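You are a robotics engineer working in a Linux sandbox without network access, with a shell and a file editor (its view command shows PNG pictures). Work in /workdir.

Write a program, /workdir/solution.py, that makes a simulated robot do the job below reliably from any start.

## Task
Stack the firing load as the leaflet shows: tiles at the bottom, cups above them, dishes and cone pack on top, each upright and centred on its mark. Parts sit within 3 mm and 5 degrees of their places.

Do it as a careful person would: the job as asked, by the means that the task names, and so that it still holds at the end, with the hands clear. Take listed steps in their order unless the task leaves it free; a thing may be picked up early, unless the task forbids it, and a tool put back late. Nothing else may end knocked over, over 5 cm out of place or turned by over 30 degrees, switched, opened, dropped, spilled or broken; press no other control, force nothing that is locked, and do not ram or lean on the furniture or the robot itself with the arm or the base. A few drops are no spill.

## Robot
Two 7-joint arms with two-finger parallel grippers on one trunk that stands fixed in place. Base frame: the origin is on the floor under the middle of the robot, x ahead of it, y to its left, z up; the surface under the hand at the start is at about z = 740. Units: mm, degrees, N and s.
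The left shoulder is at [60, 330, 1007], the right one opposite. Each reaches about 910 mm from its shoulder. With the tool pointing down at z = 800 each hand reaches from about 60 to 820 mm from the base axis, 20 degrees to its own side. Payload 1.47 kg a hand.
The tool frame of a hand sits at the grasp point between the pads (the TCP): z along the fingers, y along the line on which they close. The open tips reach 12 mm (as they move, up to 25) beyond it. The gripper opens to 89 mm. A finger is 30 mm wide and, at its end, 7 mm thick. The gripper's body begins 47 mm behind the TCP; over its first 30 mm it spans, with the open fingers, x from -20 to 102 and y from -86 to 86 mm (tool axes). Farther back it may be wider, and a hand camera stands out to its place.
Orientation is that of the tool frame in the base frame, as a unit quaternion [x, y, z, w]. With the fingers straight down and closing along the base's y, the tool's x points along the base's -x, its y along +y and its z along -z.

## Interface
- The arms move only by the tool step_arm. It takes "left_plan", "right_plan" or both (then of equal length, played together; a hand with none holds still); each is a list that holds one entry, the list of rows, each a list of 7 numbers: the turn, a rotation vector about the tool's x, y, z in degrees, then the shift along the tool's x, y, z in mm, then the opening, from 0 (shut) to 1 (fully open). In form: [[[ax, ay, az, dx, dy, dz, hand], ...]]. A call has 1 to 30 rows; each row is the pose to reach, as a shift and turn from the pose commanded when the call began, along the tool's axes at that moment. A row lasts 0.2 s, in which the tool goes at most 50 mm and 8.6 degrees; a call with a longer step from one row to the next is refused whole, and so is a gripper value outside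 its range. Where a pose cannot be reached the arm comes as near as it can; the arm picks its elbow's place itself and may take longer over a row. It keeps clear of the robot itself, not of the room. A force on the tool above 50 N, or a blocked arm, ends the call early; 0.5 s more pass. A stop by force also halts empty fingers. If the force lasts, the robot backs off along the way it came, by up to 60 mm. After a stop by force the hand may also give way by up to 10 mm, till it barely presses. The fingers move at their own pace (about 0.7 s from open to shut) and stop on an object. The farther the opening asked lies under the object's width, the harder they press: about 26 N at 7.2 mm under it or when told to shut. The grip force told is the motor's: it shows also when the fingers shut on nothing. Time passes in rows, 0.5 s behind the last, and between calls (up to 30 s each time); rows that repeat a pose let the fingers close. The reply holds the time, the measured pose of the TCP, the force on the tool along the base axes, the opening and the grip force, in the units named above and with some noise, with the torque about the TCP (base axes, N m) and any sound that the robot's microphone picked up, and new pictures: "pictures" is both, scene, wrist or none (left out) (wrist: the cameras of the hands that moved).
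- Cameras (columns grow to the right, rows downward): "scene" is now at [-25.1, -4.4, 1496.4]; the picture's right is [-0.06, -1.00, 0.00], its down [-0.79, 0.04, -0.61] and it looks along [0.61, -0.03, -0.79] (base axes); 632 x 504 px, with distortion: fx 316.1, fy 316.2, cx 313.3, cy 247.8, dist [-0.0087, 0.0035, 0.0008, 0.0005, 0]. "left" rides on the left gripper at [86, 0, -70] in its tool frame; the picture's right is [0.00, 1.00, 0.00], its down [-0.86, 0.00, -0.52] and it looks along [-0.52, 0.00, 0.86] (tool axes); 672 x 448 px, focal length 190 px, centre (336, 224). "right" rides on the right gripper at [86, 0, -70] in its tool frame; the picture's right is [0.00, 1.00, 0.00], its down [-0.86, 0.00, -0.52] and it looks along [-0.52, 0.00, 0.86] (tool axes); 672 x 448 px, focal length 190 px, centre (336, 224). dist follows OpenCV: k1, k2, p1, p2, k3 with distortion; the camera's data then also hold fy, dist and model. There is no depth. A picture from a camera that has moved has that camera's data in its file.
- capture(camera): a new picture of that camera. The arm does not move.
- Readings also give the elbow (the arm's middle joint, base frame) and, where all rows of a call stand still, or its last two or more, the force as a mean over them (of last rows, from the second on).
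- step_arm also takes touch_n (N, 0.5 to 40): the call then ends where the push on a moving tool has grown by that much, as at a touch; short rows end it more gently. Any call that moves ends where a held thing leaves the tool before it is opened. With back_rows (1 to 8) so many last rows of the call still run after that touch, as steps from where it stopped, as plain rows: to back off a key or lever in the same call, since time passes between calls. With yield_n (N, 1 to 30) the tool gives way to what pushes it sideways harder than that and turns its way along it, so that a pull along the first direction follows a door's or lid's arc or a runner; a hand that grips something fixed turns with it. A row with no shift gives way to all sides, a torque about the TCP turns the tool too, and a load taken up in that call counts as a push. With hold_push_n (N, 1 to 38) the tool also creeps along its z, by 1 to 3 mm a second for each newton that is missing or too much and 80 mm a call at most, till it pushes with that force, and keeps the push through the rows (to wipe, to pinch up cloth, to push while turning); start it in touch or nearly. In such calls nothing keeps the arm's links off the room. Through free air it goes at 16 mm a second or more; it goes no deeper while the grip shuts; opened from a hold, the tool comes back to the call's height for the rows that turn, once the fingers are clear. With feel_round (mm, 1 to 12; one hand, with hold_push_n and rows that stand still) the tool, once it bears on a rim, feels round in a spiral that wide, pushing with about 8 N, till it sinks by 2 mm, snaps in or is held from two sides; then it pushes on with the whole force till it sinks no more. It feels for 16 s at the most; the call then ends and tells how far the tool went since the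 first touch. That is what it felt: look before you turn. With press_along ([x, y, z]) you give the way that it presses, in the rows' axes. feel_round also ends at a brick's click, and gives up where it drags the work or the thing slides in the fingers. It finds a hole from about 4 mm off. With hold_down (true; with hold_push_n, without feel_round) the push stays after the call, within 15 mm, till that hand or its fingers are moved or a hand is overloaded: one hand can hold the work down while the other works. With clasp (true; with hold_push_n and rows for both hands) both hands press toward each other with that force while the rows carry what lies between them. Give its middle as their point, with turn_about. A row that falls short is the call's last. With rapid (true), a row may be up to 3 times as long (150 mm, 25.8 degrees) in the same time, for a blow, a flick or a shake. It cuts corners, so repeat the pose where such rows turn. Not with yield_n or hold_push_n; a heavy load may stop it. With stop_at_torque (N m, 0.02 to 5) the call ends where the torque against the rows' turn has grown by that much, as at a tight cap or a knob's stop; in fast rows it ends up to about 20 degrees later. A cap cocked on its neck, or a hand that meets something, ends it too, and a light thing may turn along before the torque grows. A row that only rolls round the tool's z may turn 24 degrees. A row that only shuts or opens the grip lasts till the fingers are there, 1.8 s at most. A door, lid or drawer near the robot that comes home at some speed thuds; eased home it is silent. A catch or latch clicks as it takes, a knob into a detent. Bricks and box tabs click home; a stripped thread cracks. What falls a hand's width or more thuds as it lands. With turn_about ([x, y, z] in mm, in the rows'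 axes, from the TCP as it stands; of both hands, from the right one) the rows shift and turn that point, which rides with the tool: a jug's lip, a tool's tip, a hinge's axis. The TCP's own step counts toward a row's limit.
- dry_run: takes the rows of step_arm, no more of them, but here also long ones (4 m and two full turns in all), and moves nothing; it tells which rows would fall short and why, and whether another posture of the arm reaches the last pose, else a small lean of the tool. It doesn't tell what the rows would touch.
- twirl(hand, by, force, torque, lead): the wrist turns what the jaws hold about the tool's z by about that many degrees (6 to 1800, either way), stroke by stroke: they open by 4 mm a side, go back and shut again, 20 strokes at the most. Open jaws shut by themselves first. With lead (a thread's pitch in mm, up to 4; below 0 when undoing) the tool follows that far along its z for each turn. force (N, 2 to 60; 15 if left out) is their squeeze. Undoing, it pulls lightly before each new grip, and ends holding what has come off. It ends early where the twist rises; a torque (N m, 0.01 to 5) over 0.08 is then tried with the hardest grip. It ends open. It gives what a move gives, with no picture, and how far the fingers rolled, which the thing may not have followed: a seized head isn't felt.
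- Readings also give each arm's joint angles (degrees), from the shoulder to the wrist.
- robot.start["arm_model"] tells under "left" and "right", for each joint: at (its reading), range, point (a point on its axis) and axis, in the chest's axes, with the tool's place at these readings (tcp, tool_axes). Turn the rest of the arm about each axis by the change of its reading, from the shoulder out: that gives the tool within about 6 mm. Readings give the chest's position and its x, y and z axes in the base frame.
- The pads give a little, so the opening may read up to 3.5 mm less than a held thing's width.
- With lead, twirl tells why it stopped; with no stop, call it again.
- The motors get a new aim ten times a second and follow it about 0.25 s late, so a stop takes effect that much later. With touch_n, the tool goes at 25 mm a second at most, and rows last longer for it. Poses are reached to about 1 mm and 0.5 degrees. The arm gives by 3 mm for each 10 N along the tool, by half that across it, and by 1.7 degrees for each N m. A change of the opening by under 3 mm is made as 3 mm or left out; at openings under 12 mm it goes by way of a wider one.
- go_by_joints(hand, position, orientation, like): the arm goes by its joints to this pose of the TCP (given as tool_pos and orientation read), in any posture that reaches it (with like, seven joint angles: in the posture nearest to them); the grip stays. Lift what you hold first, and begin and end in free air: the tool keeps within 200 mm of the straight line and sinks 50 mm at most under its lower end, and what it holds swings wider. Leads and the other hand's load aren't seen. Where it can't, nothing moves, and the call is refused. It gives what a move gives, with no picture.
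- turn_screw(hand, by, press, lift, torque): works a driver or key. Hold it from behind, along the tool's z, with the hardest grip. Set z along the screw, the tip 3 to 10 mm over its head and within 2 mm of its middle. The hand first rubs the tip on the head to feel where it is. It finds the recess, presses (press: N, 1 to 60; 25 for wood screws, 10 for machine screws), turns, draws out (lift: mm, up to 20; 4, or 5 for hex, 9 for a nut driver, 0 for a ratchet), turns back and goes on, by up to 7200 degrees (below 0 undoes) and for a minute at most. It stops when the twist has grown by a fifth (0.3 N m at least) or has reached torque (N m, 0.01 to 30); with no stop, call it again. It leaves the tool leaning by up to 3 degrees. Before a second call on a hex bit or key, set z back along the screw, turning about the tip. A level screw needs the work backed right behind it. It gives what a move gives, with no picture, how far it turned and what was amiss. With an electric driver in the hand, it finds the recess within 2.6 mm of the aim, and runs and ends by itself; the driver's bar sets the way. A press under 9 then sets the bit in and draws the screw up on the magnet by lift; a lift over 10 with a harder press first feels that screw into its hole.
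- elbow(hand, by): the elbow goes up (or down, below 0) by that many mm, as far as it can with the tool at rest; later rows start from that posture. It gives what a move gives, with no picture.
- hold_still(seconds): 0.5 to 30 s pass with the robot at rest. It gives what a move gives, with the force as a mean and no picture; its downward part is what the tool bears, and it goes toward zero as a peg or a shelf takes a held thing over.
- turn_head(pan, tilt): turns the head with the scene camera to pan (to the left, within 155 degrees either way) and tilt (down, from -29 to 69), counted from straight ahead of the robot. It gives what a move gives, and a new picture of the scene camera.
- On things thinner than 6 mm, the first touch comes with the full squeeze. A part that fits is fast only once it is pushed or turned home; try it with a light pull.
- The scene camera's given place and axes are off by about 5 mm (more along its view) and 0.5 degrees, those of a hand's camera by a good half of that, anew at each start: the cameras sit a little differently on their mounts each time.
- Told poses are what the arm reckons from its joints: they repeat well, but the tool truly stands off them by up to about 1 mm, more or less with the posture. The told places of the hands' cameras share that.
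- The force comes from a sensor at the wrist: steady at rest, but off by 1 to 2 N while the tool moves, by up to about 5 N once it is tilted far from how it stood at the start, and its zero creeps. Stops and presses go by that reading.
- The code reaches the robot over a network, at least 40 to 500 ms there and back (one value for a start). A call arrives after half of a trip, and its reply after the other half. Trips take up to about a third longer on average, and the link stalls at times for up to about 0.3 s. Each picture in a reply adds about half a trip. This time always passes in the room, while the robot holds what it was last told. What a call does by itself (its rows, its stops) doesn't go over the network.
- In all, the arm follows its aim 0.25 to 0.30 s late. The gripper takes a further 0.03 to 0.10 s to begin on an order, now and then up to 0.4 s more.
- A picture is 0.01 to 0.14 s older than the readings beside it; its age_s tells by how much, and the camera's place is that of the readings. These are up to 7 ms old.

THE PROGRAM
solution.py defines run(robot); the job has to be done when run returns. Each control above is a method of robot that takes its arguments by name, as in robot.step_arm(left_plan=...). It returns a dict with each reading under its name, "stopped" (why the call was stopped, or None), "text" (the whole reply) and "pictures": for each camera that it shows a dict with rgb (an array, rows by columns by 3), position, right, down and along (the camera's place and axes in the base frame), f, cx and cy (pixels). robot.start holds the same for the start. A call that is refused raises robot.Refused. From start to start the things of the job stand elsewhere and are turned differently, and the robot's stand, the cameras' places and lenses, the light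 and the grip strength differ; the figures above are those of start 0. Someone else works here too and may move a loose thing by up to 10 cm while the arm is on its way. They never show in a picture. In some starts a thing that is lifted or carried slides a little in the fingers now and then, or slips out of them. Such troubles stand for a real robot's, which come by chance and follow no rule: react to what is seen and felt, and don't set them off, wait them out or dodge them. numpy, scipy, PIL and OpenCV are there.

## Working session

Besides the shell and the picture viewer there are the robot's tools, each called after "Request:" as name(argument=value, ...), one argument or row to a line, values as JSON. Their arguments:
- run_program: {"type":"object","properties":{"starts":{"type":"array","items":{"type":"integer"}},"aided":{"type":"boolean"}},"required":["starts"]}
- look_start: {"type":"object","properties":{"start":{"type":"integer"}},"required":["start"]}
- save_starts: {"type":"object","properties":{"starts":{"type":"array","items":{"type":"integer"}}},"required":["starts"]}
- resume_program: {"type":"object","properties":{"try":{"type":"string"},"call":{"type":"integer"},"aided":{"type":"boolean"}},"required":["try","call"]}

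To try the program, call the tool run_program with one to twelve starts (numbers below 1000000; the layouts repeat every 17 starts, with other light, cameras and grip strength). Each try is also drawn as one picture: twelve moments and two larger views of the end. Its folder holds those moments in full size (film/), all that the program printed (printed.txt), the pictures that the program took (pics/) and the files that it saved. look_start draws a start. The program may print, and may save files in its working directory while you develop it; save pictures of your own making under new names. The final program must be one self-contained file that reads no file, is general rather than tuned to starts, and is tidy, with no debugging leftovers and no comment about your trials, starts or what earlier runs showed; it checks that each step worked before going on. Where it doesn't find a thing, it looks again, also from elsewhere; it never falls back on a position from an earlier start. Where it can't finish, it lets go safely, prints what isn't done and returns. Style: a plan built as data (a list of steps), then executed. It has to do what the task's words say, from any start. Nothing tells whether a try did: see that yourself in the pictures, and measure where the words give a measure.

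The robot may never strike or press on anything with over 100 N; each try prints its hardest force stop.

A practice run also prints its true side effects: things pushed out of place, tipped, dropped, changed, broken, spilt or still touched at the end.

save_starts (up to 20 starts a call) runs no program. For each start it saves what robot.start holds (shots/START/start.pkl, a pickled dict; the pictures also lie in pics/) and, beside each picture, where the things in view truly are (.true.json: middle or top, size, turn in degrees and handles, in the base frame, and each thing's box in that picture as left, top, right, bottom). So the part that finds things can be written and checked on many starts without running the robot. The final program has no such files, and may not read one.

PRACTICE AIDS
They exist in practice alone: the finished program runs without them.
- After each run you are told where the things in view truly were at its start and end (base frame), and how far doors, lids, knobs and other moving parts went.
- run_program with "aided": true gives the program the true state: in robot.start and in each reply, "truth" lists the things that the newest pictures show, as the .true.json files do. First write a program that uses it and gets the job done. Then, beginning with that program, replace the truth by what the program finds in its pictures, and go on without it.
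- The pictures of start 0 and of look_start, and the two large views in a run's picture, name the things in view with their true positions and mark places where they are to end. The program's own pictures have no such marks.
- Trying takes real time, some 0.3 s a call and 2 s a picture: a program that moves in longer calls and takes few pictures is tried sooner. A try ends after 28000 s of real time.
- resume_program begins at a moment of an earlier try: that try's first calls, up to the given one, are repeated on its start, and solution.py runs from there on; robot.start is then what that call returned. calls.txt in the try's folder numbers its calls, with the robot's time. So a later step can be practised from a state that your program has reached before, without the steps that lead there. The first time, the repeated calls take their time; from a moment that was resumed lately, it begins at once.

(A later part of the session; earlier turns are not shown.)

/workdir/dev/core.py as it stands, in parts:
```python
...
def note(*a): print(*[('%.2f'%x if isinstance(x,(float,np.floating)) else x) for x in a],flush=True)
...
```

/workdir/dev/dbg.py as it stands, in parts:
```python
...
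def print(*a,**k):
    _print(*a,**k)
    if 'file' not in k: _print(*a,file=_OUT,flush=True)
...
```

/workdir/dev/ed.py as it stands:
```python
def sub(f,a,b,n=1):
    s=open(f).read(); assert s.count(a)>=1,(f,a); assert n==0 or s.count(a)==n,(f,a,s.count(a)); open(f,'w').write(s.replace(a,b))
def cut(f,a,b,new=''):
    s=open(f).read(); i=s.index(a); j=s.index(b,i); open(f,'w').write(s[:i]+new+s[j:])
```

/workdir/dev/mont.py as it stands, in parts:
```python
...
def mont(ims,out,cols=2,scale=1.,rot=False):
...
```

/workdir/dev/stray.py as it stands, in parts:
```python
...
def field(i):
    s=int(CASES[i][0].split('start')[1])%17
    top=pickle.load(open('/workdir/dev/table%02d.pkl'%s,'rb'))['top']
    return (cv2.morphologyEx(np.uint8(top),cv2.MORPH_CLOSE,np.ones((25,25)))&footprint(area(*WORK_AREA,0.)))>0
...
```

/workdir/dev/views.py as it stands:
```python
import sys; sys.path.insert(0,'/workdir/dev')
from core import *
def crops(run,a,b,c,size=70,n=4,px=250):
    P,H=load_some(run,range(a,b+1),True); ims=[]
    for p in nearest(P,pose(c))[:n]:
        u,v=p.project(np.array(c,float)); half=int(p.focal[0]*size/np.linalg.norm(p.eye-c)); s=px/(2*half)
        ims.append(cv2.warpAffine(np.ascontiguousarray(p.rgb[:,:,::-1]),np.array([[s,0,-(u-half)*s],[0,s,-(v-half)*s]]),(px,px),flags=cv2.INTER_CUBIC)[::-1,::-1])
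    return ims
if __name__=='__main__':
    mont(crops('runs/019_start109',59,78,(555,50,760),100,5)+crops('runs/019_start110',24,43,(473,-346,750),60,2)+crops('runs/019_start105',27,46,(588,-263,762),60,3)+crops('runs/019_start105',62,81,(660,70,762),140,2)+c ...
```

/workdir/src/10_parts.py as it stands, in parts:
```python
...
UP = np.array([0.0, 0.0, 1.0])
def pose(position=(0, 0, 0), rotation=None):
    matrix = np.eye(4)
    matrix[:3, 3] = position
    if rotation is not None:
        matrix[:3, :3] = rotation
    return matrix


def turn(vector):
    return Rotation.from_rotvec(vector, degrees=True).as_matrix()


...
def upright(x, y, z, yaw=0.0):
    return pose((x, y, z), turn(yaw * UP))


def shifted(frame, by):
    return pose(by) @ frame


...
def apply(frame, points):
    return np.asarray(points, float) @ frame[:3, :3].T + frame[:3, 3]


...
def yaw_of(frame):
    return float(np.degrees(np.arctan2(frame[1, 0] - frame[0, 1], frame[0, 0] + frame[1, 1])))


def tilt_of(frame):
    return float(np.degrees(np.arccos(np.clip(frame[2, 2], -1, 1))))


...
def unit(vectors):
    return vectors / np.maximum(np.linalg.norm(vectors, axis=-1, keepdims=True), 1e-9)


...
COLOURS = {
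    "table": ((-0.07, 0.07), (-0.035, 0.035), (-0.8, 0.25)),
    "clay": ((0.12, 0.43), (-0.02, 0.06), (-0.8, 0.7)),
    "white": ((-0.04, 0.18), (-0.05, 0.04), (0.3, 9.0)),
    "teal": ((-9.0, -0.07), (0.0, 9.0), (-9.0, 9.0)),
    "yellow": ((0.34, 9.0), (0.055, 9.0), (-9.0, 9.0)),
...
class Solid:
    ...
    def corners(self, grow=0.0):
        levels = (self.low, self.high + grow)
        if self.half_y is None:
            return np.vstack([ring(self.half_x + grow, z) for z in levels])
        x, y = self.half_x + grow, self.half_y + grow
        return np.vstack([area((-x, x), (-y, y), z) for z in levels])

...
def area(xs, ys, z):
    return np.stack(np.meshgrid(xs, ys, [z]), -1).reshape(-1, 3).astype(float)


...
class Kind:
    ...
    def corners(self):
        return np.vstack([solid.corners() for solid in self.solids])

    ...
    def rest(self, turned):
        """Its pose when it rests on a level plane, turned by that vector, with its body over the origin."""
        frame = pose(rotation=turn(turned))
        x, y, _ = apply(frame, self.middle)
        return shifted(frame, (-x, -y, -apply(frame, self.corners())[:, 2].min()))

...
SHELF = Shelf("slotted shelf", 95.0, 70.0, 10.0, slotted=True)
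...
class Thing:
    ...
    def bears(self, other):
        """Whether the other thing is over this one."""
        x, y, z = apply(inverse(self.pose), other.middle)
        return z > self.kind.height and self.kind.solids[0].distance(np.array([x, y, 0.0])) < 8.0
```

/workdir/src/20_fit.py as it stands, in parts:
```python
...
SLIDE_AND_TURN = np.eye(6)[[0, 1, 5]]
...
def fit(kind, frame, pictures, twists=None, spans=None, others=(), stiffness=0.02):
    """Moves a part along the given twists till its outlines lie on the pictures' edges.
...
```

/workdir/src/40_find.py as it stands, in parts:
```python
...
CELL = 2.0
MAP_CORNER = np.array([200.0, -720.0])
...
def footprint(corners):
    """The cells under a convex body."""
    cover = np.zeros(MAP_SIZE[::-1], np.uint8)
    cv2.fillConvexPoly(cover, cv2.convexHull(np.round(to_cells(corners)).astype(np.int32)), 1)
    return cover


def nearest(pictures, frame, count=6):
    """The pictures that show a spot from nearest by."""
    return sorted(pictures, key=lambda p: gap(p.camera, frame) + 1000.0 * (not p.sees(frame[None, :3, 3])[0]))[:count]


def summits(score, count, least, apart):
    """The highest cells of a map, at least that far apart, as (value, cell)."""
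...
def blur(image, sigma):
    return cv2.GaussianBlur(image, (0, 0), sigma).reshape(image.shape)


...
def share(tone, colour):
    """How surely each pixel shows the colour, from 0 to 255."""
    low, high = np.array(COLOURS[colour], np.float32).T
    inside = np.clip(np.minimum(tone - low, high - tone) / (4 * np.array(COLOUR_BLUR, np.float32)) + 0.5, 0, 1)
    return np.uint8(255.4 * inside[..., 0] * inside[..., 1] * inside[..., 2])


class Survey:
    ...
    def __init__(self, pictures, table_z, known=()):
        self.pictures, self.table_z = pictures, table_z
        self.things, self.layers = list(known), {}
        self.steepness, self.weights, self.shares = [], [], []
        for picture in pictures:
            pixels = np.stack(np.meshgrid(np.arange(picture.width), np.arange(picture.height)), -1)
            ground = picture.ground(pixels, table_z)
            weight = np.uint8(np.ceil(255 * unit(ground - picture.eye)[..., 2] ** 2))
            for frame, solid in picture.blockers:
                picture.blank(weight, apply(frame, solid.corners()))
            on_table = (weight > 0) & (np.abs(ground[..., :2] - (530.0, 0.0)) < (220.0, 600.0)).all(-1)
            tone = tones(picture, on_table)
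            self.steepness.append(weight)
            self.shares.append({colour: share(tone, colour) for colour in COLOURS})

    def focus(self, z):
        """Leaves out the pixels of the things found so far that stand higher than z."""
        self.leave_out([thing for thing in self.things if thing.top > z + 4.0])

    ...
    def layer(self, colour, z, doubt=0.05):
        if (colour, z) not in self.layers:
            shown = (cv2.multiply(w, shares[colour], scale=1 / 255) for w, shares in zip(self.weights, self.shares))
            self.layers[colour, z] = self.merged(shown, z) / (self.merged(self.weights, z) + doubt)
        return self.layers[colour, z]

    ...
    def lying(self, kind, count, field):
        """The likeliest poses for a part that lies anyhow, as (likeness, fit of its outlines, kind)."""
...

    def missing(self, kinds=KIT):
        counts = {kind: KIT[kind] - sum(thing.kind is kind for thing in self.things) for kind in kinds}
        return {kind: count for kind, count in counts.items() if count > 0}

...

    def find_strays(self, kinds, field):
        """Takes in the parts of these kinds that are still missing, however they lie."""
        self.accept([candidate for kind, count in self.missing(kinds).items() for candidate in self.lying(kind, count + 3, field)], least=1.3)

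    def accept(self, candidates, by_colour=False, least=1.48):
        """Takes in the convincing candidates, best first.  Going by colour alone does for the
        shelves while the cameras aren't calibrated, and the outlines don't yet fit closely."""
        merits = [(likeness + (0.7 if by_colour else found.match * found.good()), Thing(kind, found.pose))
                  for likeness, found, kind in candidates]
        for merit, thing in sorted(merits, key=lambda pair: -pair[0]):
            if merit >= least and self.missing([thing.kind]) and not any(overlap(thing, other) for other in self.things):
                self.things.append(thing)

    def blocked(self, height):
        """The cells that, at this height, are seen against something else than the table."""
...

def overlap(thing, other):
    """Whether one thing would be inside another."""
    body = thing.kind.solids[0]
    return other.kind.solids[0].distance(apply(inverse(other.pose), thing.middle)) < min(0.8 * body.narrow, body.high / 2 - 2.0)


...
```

View /workdir/dev/a.png

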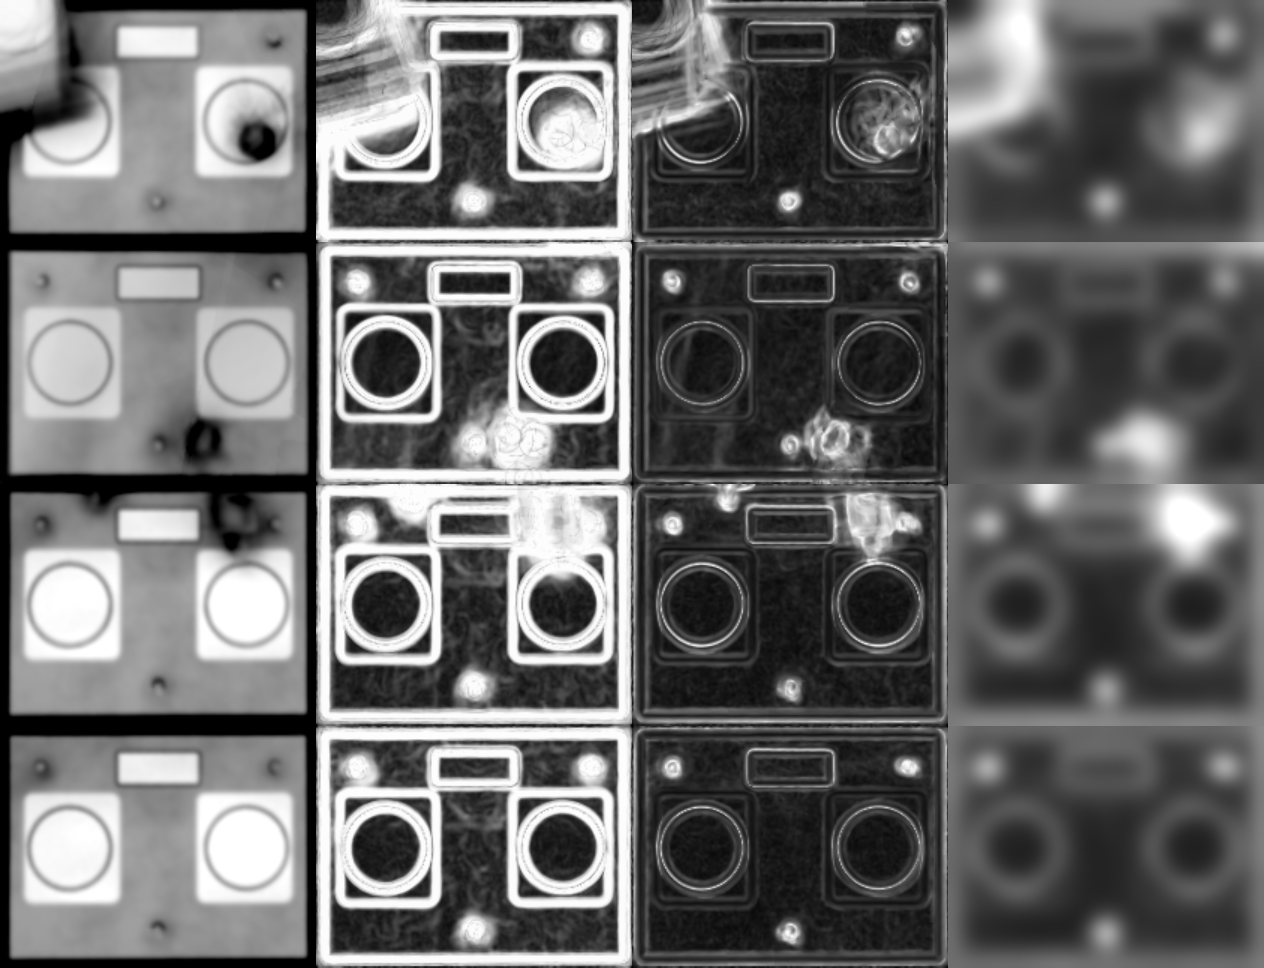

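```bash
cd /workdir; export OMP_NUM_THREADS=1
cat > /tmp/e7.py <<'EOF'
import sys; sys.path.insert(0,'dev')
from ed import *
P,F,H,D,L,J=['src/%s.py'%n for n in ('10_parts','20_fit','30_hand','40_find','50_plan','60_job')]
sub(D,'''            self.shares.append({colour: share(tone, colour) for colour in COLOURS})
''','''            self.shares.append({colour: share(tone, colour) for colour in COLOURS})
            self.shares[-1]["light"] = np.uint8(np.clip(100 + 100 * tone[..., 2], 0, 255))
''')
sub(D,"    def missing(",'''    def shading(self, kind, count, shelf):
        """The likeliest poses for a prop on a shelf, whose colour it shares; its shade gives it away."""
        self.focus(shelf.top)
        bare = footprint(apply(shelf.pose, shelf.kind.solids[0].corners(-5.0))) > 0
        if shelf.kind is SHELF:
            bare &= footprint(apply(shelf.pose, area((-27, 27), (-41, 41), 0.0))) == 0
        for thing in (thing for thing in self.things if thing.top > shelf.top + 4.0):
            bare &= footprint(apply(thing.pose, thing.kind.solids[0].corners(7.0))) == 0
        light = self.layer("light", shelf.top + 4.0, 1e-3)
        shade = blur(np.maximum(np.percentile(light[bare], 35) - light, 0) * bare, 3.0) if bare.any() else 0 * light
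        rests = [kind.rest((0, 0, 0))] + [upright(0, 0, 0, yaw) @ kind.rest((90, 0, 0)) for yaw in range(0, 360, 20)]
        for depth, cell in summits(shade, count, 0.025, 22.0):
            spot = pose((*(MAP_CORNER + CELL * np.array(cell[::-1])), shelf.top))
            near = nearest(self.pictures, spot)
            fits = (fit(kind, spot @ rest, near, SLIDE_AND_TURN, (12.0, 12.0, 10.0), self.things) for rest in rests)
            found = max(fits, key=lambda f: f.match)
            note("  shelf", kind.name, 255 * depth, spot[:3, 3], "fit", apply(found.pose, kind.middle), tilt_of(found.pose), found.match, found.seen)  # DBG
            yield 0.7, found, kind

    def missing(''')
cut(D,"    def find_strays(","    def accept(",'''    def find_strays(self, kinds, field):
        """Takes in the parts of these kinds that are still missing, however they lie in the field."""
        shelves = [thing for thing in self.things if isinstance(thing.kind, Shelf) and not thing.fallen]
        shelves = [shelf for shelf in shelves if not any(shelf.bears(other) and not other.fallen for other in shelves)]
        candidates = []
        for kind, count in self.missing(kinds).items():
            candidates += self.lying(kind, count + 3, field)
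            for shelf in shelves if isinstance(kind, Prop) else ():
                candidates += self.shading(kind, count + 2, shelf)
        for _, found, kind in candidates:
            found.pose = settled(kind, found.pose, [self.table_z] + [shelf.top for shelf in shelves])
        self.accept(candidates, least=1.3)

''')
sub(D,"def overlap(thing",'''def settled(kind, frame, levels):
    """A part's pose squared up to a plain rest on one of the level planes, if it is about that."""
    up = frame[2, :3]
    plumb = np.abs(up) == np.abs(up).max() if kind.symmetry or abs(up[2]) > 0.7 else np.array([1, 1, 0])
    rotation = turn(np.degrees(np.cross(frame[:3, :3] @ unit(up * plumb), UP))) @ frame[:3, :3] if plumb[2] == 0 else \\
        turn(yaw_of(frame @ kind.rest((90 - 90 * np.sign(up[2]), 0, 0))) * UP) @ turn((90 - 90 * np.sign(up[2]), 0, 0))
    square = pose(apply(frame, kind.middle), rotation) @ pose(-kind.middle)
    lowest = apply(square, kind.corners())[:, 2].min()
    square = shifted(square, (min(levels, key=lambda level: abs(level - lowest)) - lowest) * UP)
    return square if np.abs(apply(square, kind.corners()) - apply(frame, kind.corners())).max() < 4.5 else frame


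def overlap(thing''')
cut(D,"    rotation = turn(np.degrees(np.cross(frame","    square = pose(apply(frame, kind.middle)",'''    rotation = Rotation.align_vectors([UP], [frame[:3, :3] @ (up * plumb)])[0].as_matrix() @ frame[:3, :3]
''')
EOF
python3 /tmp/e7.py; python3 -c "import scipy;print(scipy.__version__)"
(python3 dev/stray.py 1 4 -v > dev/d0.txt 2>&1 & python3 dev/stray.py 7 17 -v > dev/d1.txt 2>&1; wait); cat dev/d0.txt dev/d1.txt | cut -c1-200 | grep -v "lying \(cup\|dish\|slot\)"
```

```text
1.16.1
== 1 ('019_start105', 62) 23+62s missing ['tall prop']
  lying tall prop 0.73 [618  74 750] 0.76 [630  89 755] 81.85 fit [631  89 752] 88.00 0.80 1.61
  lying tall prop 0.22 [ 624 -168  778] 0.04 [ 600 -161  781] 118.35 fit [ 600 -164  775] 121.31 0.27 5.02
  lying tall prop 0.19 [596 -12 820] 0.28 [587  27 843] 123.56 fit [589  24 837] 123.07 0.36 5.47
  lying tall prop 0.17 [568  64 820] 0.58 [606  83 784] 148.59 fit [600  83 794] 151.29 0.38 4.77
  lying tall prop 0.15 [ 622 -118  806] 0.17 [628 -52 802] 47.62 fit [622 -54 800] 31.98 0.30 5.81
  shelf tall prop 21.92 [ 624 -164  754] fit [ 626 -160  782] 0.00 0.48 4.45
  shelf tall prop 10.41 [688 -56 754] fit [685 -66 766] 90.00 0.46 3.53
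  shelf tall prop 8.92 [710 -54 754] fit [706 -52 766] 90.00 0.41 4.25
  shelf tall prop 6.41 [ 626 -142  754] fit [ 630 -155  766] 90.00 0.43 4.99
  shelf tall prop 29.31 [ 764 -246  750] fit [ 755 -258  762] 90.00 0.40 5.17
  shelf tall prop 26.08 [ 742 -398  750] fit [ 727 -385  762] 90.00 0.35 5.82
  shelf tall prop 21.14 [ 646 -306  750] fit [ 638 -306  762] 90.00 0.34 5.10
  shelf tall prop 8.55 [ 638 -388  750] fit [ 647 -390  762] 90.00 0.35 5.47
  lying short prop 0.73 [618  74 750] 0.80 [622  77 752] 83.84 fit [622  77 752] 89.52 0.83 2.13
  lying short prop 0.22 [ 624 -168  778] 0.01 [ 622 -164  777] 115.64 fit [ 630 -167  767] 116.28 0.48 5.54
  lying short prop 0.19 [596 -12 820] 0.33 [610 -14 823] 59.36 fit [612 -21 821] 67.07 0.32 5.89
  lying short prop 0.17 [568  64 820] 0.43 [578  68 827] 158.78 fit [581  70 832] 150.04 0.30 5.11
  shelf short prop 21.92 [ 624 -164  754] fit [ 626 -159  767] 0.00 0.81 4.83
  shelf short prop 10.41 [688 -56 754] fit [685 -55 766] 90.00 0.46 3.04
  shelf short prop 8.92 [710 -54 754] fit [703 -52 766] 90.00 0.37 4.33
  shelf short prop 29.31 [ 764 -246  750] fit [ 755 -258  762] 90.00 0.36 5.41
  shelf short prop 26.08 [ 742 -398  750] fit [ 726 -386  762] 90.00 0.34 5.83
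  shelf short prop 21.14 [ 646 -306  750] fit [ 644 -320  762] 90.00 0.36 5.02
     slotted shelf [692.  56. 761.] tilt 13.2 | d 0.7 tilt 13
     cup           [ 498. -170.  763.] tilt 90.0 | d 1.3 tilt 87
     cup           [ 424. -100.  763.] tilt 90.0 | d 1.2 tilt 87
     short prop    [622.  77. 752.] tilt 90.0 | d 36.6 tilt 0
    UNFOUND short kiln prop [625.0, -159.0, 775.0] 0
    UNFOUND tall kiln prop [634.0, 97.0, 752.0] 90
    UNFOUND tall kiln prop [5113.0, -13506.0, -59968.0] 26
== 4 ('019_start107', 58) 16+54s missing ['cone pack']
  lying tile 0.32 [ 502 -360  751] 0.82 [ 500 -358  745] 0.49 fit [ 500 -358  745] 0.80 0.97 4.53
  lying cone pack 0.60 [ 378 -138  751] 0.59 [ 362 -133  753] 16.66 fit [ 364 -136  748] 10.19 0.53 4.93
  lying cone pack 0.23 [368 -88 821] 0.37 [ 370 -105  836] 24.81 fit [ 371 -104  828] 10.50 0.19 3.27
  lying cone pack 0.12 [ 420 -108  821] 0.25 [ 439 -125  842] 60.00 fit [ 436 -125  836] 56.59 0.16 4.64
  lying cone pack 0.11 [ 420 -168  821] 0.30 [ 379 -160  809] 98.09 fit [ 375 -157  805] 106.18 0.25 4.61
  lying tall prop 0.73 [484 262 751] 0.76 [502 258 757] 93.27 fit [500 259 756] 88.72 0.78 4.36
  lying tall prop 0.65 [542  92 751] 0.69 [541  70 754] 93.60 fit [541  70 754] 90.88 0.78 5.89
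  lying tall prop 0.37 [540  42 751] 0.69 [542  70 752] 88.95 fit [541  70 754] 90.22 0.77 5.90
  lying tall prop 0.28 [470 -14 779] 0.34 [487 -36 779] 107.01 fit [481 -38 775] 101.31 0.36 5.78
  lying tall prop 0.27 [534 258 821] 0.62 [538 241 793] 125.09 fit [542 240 778] 133.54 0.38 3.23
  shelf tall prop 25.49 [476 -28 755] fit [471 -24 783] 0.00 0.37 5.44
  shelf tall prop 14.18 [502 -86 755] fit [514 -92 767] 90.00 0.27 5.69
  shelf tall prop 13.98 [498 -64 755] fit [489 -52 767] 90.00 0.29 5.36
  shelf tall prop 12.34 [494 -42 755] fit [477 -28 767] 90.00 0.32 5.24
  shelf tall prop 22.91 [ 678 -386  751] fit [ 666 -373  763] 90.00 0.37 5.68
  shelf tall prop 21.89 [ 570 -310  751] fit [ 583 -298  763] 90.00 0.29 5.16
  shelf tall prop 21.40 [ 676 -232  751] fit [ 665 -244  763] 90.00 0.36 5.91
  lying short prop 0.73 [484 262 751] 0.73 [499 259 756] 64.56 fit [502 259 755] 88.60 0.55 3.13
  lying short prop 0.65 [542  92 751] 0.76 [542  84 754] 101.48 fit [542  85 754] 91.43 0.68 5.85
  lying short prop 0.37 [540  42 751] 0.75 [542  84 754] 101.46 fit [542  85 754] 90.47 0.65 5.87
  lying short prop 0.28 [470 -14 779] 0.42 [470 -28 780] 115.56 fit [472 -28 774] 109.04 0.42 5.54
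  shelf short prop 25.49 [476 -28 755] fit [471 -23 768] 0.00 0.75 5.40
  shelf short prop 14.18 [502 -86 755] fit [492 -92 767] 90.00 0.25 5.76
  shelf short prop 13.98 [498 -64 755] fit [487 -56 767] 90.00 0.26 5.00
  shelf short prop 22.91 [ 678 -386  751] fit [ 666 -375  763] 90.00 0.34 5.57
  shelf short prop 21.89 [ 570 -310  751] fit [ 575 -299  763] 90.00 0.35 5.47
  shelf short prop 21.40 [ 676 -232  751] fit [ 672 -228  763] 90.00 0.35 5.76
     slotted shelf [609. 241. 759.] tilt 7.4 | d 2.3 tilt 7
    STD dish          [ 475. -329.  751.] tilt 0.0 | d 5.3 tilt 16
     tile          [ 500. -358.  746.] tilt 0.0 | d 2.1 tilt 0
     cup           [ 371. -178.  764.] tilt 90.0 | d 2.5 tilt 87
     tall prop     [500. 259. 753.] tilt 90.0 | d 0.5 tilt 87
     tall prop     [541.  70. 753.] tilt 90.0 | d 1.4 tilt 90
     short prop    [471. -23. 768.] tilt 0.0 | d 1.7 tilt 0
    UNFOUND unfired yellow dish [477.0, -330.0, 756.0] 16
    UNFOUND cone pack [364.0, -138.0, 758.0] 0
== 7 ('019_start109', 59) 19+73s missing []
  lying tall prop 0.84 [484 138 750] 0.89 [485 140 752] 91.34 fit [485 140 751] 90.90 0.81 4.56
  lying tall prop 0.83 [524   6 750] 0.82 [538   1 758] 73.03 fit [538   1 761] 67.48 0.48 5.93
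  lying tall prop 0.21 [508 182 792] 0.88 [485 140 752] 91.02 fit [485 140 752] 91.32 0.85 4.43
  lying tall prop 0.19 [500  90 820] 0.87 [485 140 754] 91.19 fit [485 141 750] 90.08 0.70 4.46
  shelf tall prop 23.41 [584  88 754] fit [581  87 766] 90.00 0.43 5.89
  shelf tall prop 22.43 [564  76 754] fit [567  68 766] 90.00 0.39 5.90
  shelf tall prop 20.67 [570 106 754] fit [578  99 766] 90.00 0.42 5.77
  shelf tall prop 27.57 [560 222 750] fit [569 219 762] 90.00 0.30 5.59
  shelf tall prop 24.17 [654 314 750] fit [663 299 762] 90.00 0.33 5.80
  shelf tall prop 23.65 [710 192 750] fit [716 204 762] 90.00 0.33 5.88
  shelf tall prop 32.89 [ 724 -292  750] fit [ 723 -295  762] 90.00 0.35 5.56
  shelf tall prop 31.71 [ 706 -138  750] fit [ 702 -128  762] 90.00 0.31 5.61
  shelf tall prop 26.46 [ 610 -226  750] fit [ 623 -235  762] 90.00 0.31 5.46
  lying short prop 0.84 [484 138 750] 0.84 [490 153 752] 89.17 fit [491 154 752] 93.08 0.65 4.32
  lying short prop 0.83 [524   6 750] 0.90 [525   5 754] 73.19 fit [524   5 754] 73.81 0.72 5.89
  lying short prop 0.21 [508 182 792] 0.80 [492 165 753] 80.72 fit [492 163 755] 71.31 0.46 3.34
  lying short prop 0.19 [500  90 820] 0.27 [513  92 842] 43.52 fit [518  95 847] 45.46 0.27 5.79
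  lying short prop 0.19 [556  66 820] 0.21 [545  45 804] 82.32 fit [545  47 814] 92.42 0.32 5.81
  shelf short prop 23.41 [584  88 754] fit [570  82 766] 90.00 0.42 5.81
  shelf short prop 22.43 [564  76 754] fit [566  88 766] 90.00 0.66 5.90
  shelf short prop 20.67 [570 106 754] fit [569  93 766] 90.00 0.43 5.81
  shelf short prop 9.18 [552   2 754] fit [552   0 766] 90.00 0.43 5.78
  shelf short prop 27.57 [560 222 750] fit [555 229 762] 90.00 0.31 5.81
  shelf short prop 24.17 [654 314 750] fit [664 308 762] 90.00 0.34 5.74
  shelf short prop 23.65 [710 192 750] fit [715 198 762] 90.00 0.31 5.82
  shelf short prop 8.66 [586 330 750] fit [575 329 762] 90.00 0.29 5.88
  shelf short prop 32.89 [ 724 -292  750] fit [ 710 -296  762] 90.00 0.36 5.55
  shelf short prop 31.71 [ 706 -138  750] fit [ 691 -144  762] 90.00 0.37 5.28
  shelf short prop 26.46 [ 610 -226  750] fit [ 624 -235  762] 90.00 0.36 5.82
  shelf short prop 12.39 [ 598 -144  750] fit [ 596 -134  762] 90.00 0.48 2.71
     cup           [ 582. -110.  763.] tilt 90.0 | d 1.5 tilt 87
     tall prop     [485. 140. 752.] tilt 90.0 | d 1.2 tilt 90
     short prop    [524.   5. 754.] tilt 73.8 | d 1.2 tilt 76
     short prop    [566.  88. 766.] tilt 90.0 | d 1.4 tilt 91
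== 17 ('017_start50', 69) 14+20s missing ['tall prop']
  lying tall prop 0.57 [592 106 835] 0.59 [587 101 821] 10.41 fit [588 106 820] 13.84 0.53 5.19
  lying tall prop 0.33 [ 770 -172  751] 0.39 [ 793 -165  770] 107.05 fit [ 792 -168  770] 108.47 0.33 5.36
  lying tall prop 0.22 [590 156 793] 0.58 [577 105 815] 11.97 fit [576 100 820] 21.34 0.44 4.25
  lying tall prop 0.18 [744 -90 807] 0.40 [ 761 -130  783] 126.06 fit [ 763 -125  785] 123.91 0.45 5.06
  shelf tall prop 24.29 [592 100 791] fit [576  95 803] 90.00 0.44 4.15
  shelf tall prop 9.14 [582 120 791] fit [578 117 803] 90.00 0.45 2.77
  shelf tall prop 7.14 [594  78 791] fit [589  79 803] 90.00 0.41 4.23
  shelf tall prop 23.36 [ 624 -390  751] fit [ 636 -397  762] 90.00 0.42 5.00
  shelf tall prop 22.96 [ 650 -236  751] fit [ 664 -236  762] 90.00 0.39 5.78
  shelf tall prop 16.99 [ 742 -332  751] fit [ 729 -340  762] 90.00 0.33 5.54
    UNFOUND tall kiln prop [588.0, 107.0, 828.0] 25
```

```bash
cd /workdir; export OMP_NUM_THREADS=1; grep -n "calib\|stock\|cone pack\|candidate tile\|not where" runs/019_start107/notes.txt | cut -c1-190 | head -40; grep -B3 "not where" runs/019_start107/notes.txt | cut -c1-220
python3 - <<'EOF'
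import sys; sys.path.insert(0,'/workdir/dev')
from views import *
mont(crops('runs/019_start107',58,77,(364,-138,750),60,6,210)+crops('runs/019_start107',58,77,(500,-358,750),60,6,210)+crops('runs/017_start50',69,88,(588,107,828),60,6,210),'dev/a.png',6,1)
EOF
```

```text
7:calibrated 741.30 [ 0.77 -2.94 -9.51 -0.22 -0.16 -0.12] [-2.32 -1.55 -1.99 -0.03  0.21 -0.19] 16 0.19
16:  candidate tile 0.96 [ 500.04 -357.    741.3 ] 23.33 0.95 3.15 0
17:  candidate tile 0.96 [ 353.03 -227.15  741.3 ] 35.54 0.90 3.95 0
18:  candidate cone pack 1.03 [ 324.15 -139.67  741.3 ] 177.01 0.82 1.57 0
19:  candidate cone pack 0.69 [710.42 677.58 741.3 ] 174.63 0.34 1.54 0
20:  candidate cone pack 0.69 [527.49 536.27 741.3 ] 14.27 0.23 2.20 0
30:stock []
33:the short prop is not where it was
61:measure cone pack [ 325.83 -140.75  741.37] 177.54 moved [ 1.68 -1.08  0.07] 0.63 0.96 | true [325.0, -141.0, 758.0] yaw 177.0 tilt 0 d [-0.8 -0.3 -1.4]
63:measure cone pack [ 324.77 -140.3   741.49] 178.48 moved [-1.06  0.45  0.12] 0.60 0.96 | true [325.0, -141.0, 758.0] yaw 177.0 tilt 0 d [ 0.2 -0.7 -1.5]
66:measure cone pack [ 324.68 -140.21  741.58] 179.20 moved [-0.1  -0.06  0.09] 0.66 0.39 | true [325.0, -140.0, 758.0] yaw 179.0 tilt 0 d [ 0.3  0.1 -1.6]
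69:LETGO cone pack [ 374. -135.  804.]
81:  candidate tile 0.83 [ 352.29 -228.48  741.3 ] 36.43 0.95 3.37 0
82:  candidate tile 0.71 [ 499.96 -358.32  741.3 ] 22.84 0.76 5.01 0
83:  candidate cone pack 0.88 [ 363.53 -135.73  741.3 ] 179.69 0.49 1.98 0
84:  candidate cone pack 0.68 [706.94 592.02 741.3 ] -2.45 0.69 2.84 0
85:  candidate cone pack 0.67 [530.58 595.43 741.3 ] -179.86 0.66 2.95 0
97:  candidate tile 0.79 [ 499.95 -358.3   741.3 ] 22.86 0.97 3.86 0
100:  candidate cone pack 0.88 [ 363.53 -135.73  741.3 ] 179.69 0.49 1.98 0
101:  candidate cone pack 0.68 [706.94 592.02 741.3 ] -2.45 0.69 2.84 0
102:  candidate cone pack 0.73 [712.38 601.93 750.3 ] -29.36 0.43 2.68 90
103:  candidate cone pack 0.71 [631.76 602.44 750.3 ] -24.55 0.21 2.29 90
104:  candidate cone pack 0.81 [527.06 605.8  750.3 ] -156.45 0.50 2.93 270
105:  candidate cone pack 0.72 [584.84 603.65 750.3 ] -153.87 0.26 2.77 270
112:stock ['cone pack']
142:the dish is not where it was
167:  candidate tile 0.82 [ 352.13 -228.08  741.3 ] 36.46 0.97 3.41 0
168:  candidate tile 0.70 [ 499.82 -358.02  741.3 ] 22.80 0.76 5.01 0
169:  candidate cone pack 0.86 [ 363.16 -135.52  741.3 ] 178.60 0.47 2.02 0
170:  candidate cone pack 0.71 [706.94 592.24 741.3 ] -2.76 0.71 2.79 0
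171:  candidate cone pack 0.67 [710.97 673.73 741.3 ] -3.02 0.31 2.20 0
187:  candidate tile 0.79 [ 499.8  -357.99  741.3 ] 22.81 0.97 3.86 0
190:  candidate cone pack 0.86 [ 363.16 -135.52  741.3 ] 178.60 0.47 2.02 0
191:  candidate cone pack 0.71 [706.94 592.24 741.3 ] -2.76 0.71 2.79 0
192:  candidate cone pack 0.73 [711.8  601.82 750.3 ] -27.49 0.40 2.66 90
193:  candidate cone pack 0.70 [653.79 602.75 750.3 ] -29.67 0.23 2.38 90
194:  candidate cone pack 0.80 [527.09 605.67 750.3 ] -156.09 0.46 2.93 270
195:  candidate cone pack 0.71 [624.65 603.47 750.3 ] -156.53 0.23 2.25 270
207:stock ['slotted shelf', 'short prop', 'cone pack']
stock []
measure short prop [467.14  60.59 741.29] 0.00 moved [-0.28  0.02 -0.01] 0.11 0.96 | true [537.0, 78.0, 761.0] yaw -135.0 tilt 0 d [69.9 17.4 -1.3]
   snap 0 pic 12
the short prop is not where it was
--
LETGO cup [ 449. -163.  788.]
measure dish [ 478.1  -330.94  741.53] 0.00 moved [ 2.84 -2.16  0.23] 0.30 1.00 | true [477.0, -330.0, 756.0] yaw -19.0 tilt 16 d [-1.1  0.9  4.5]
   snap 22 pic 54
the dish is not where it was
```

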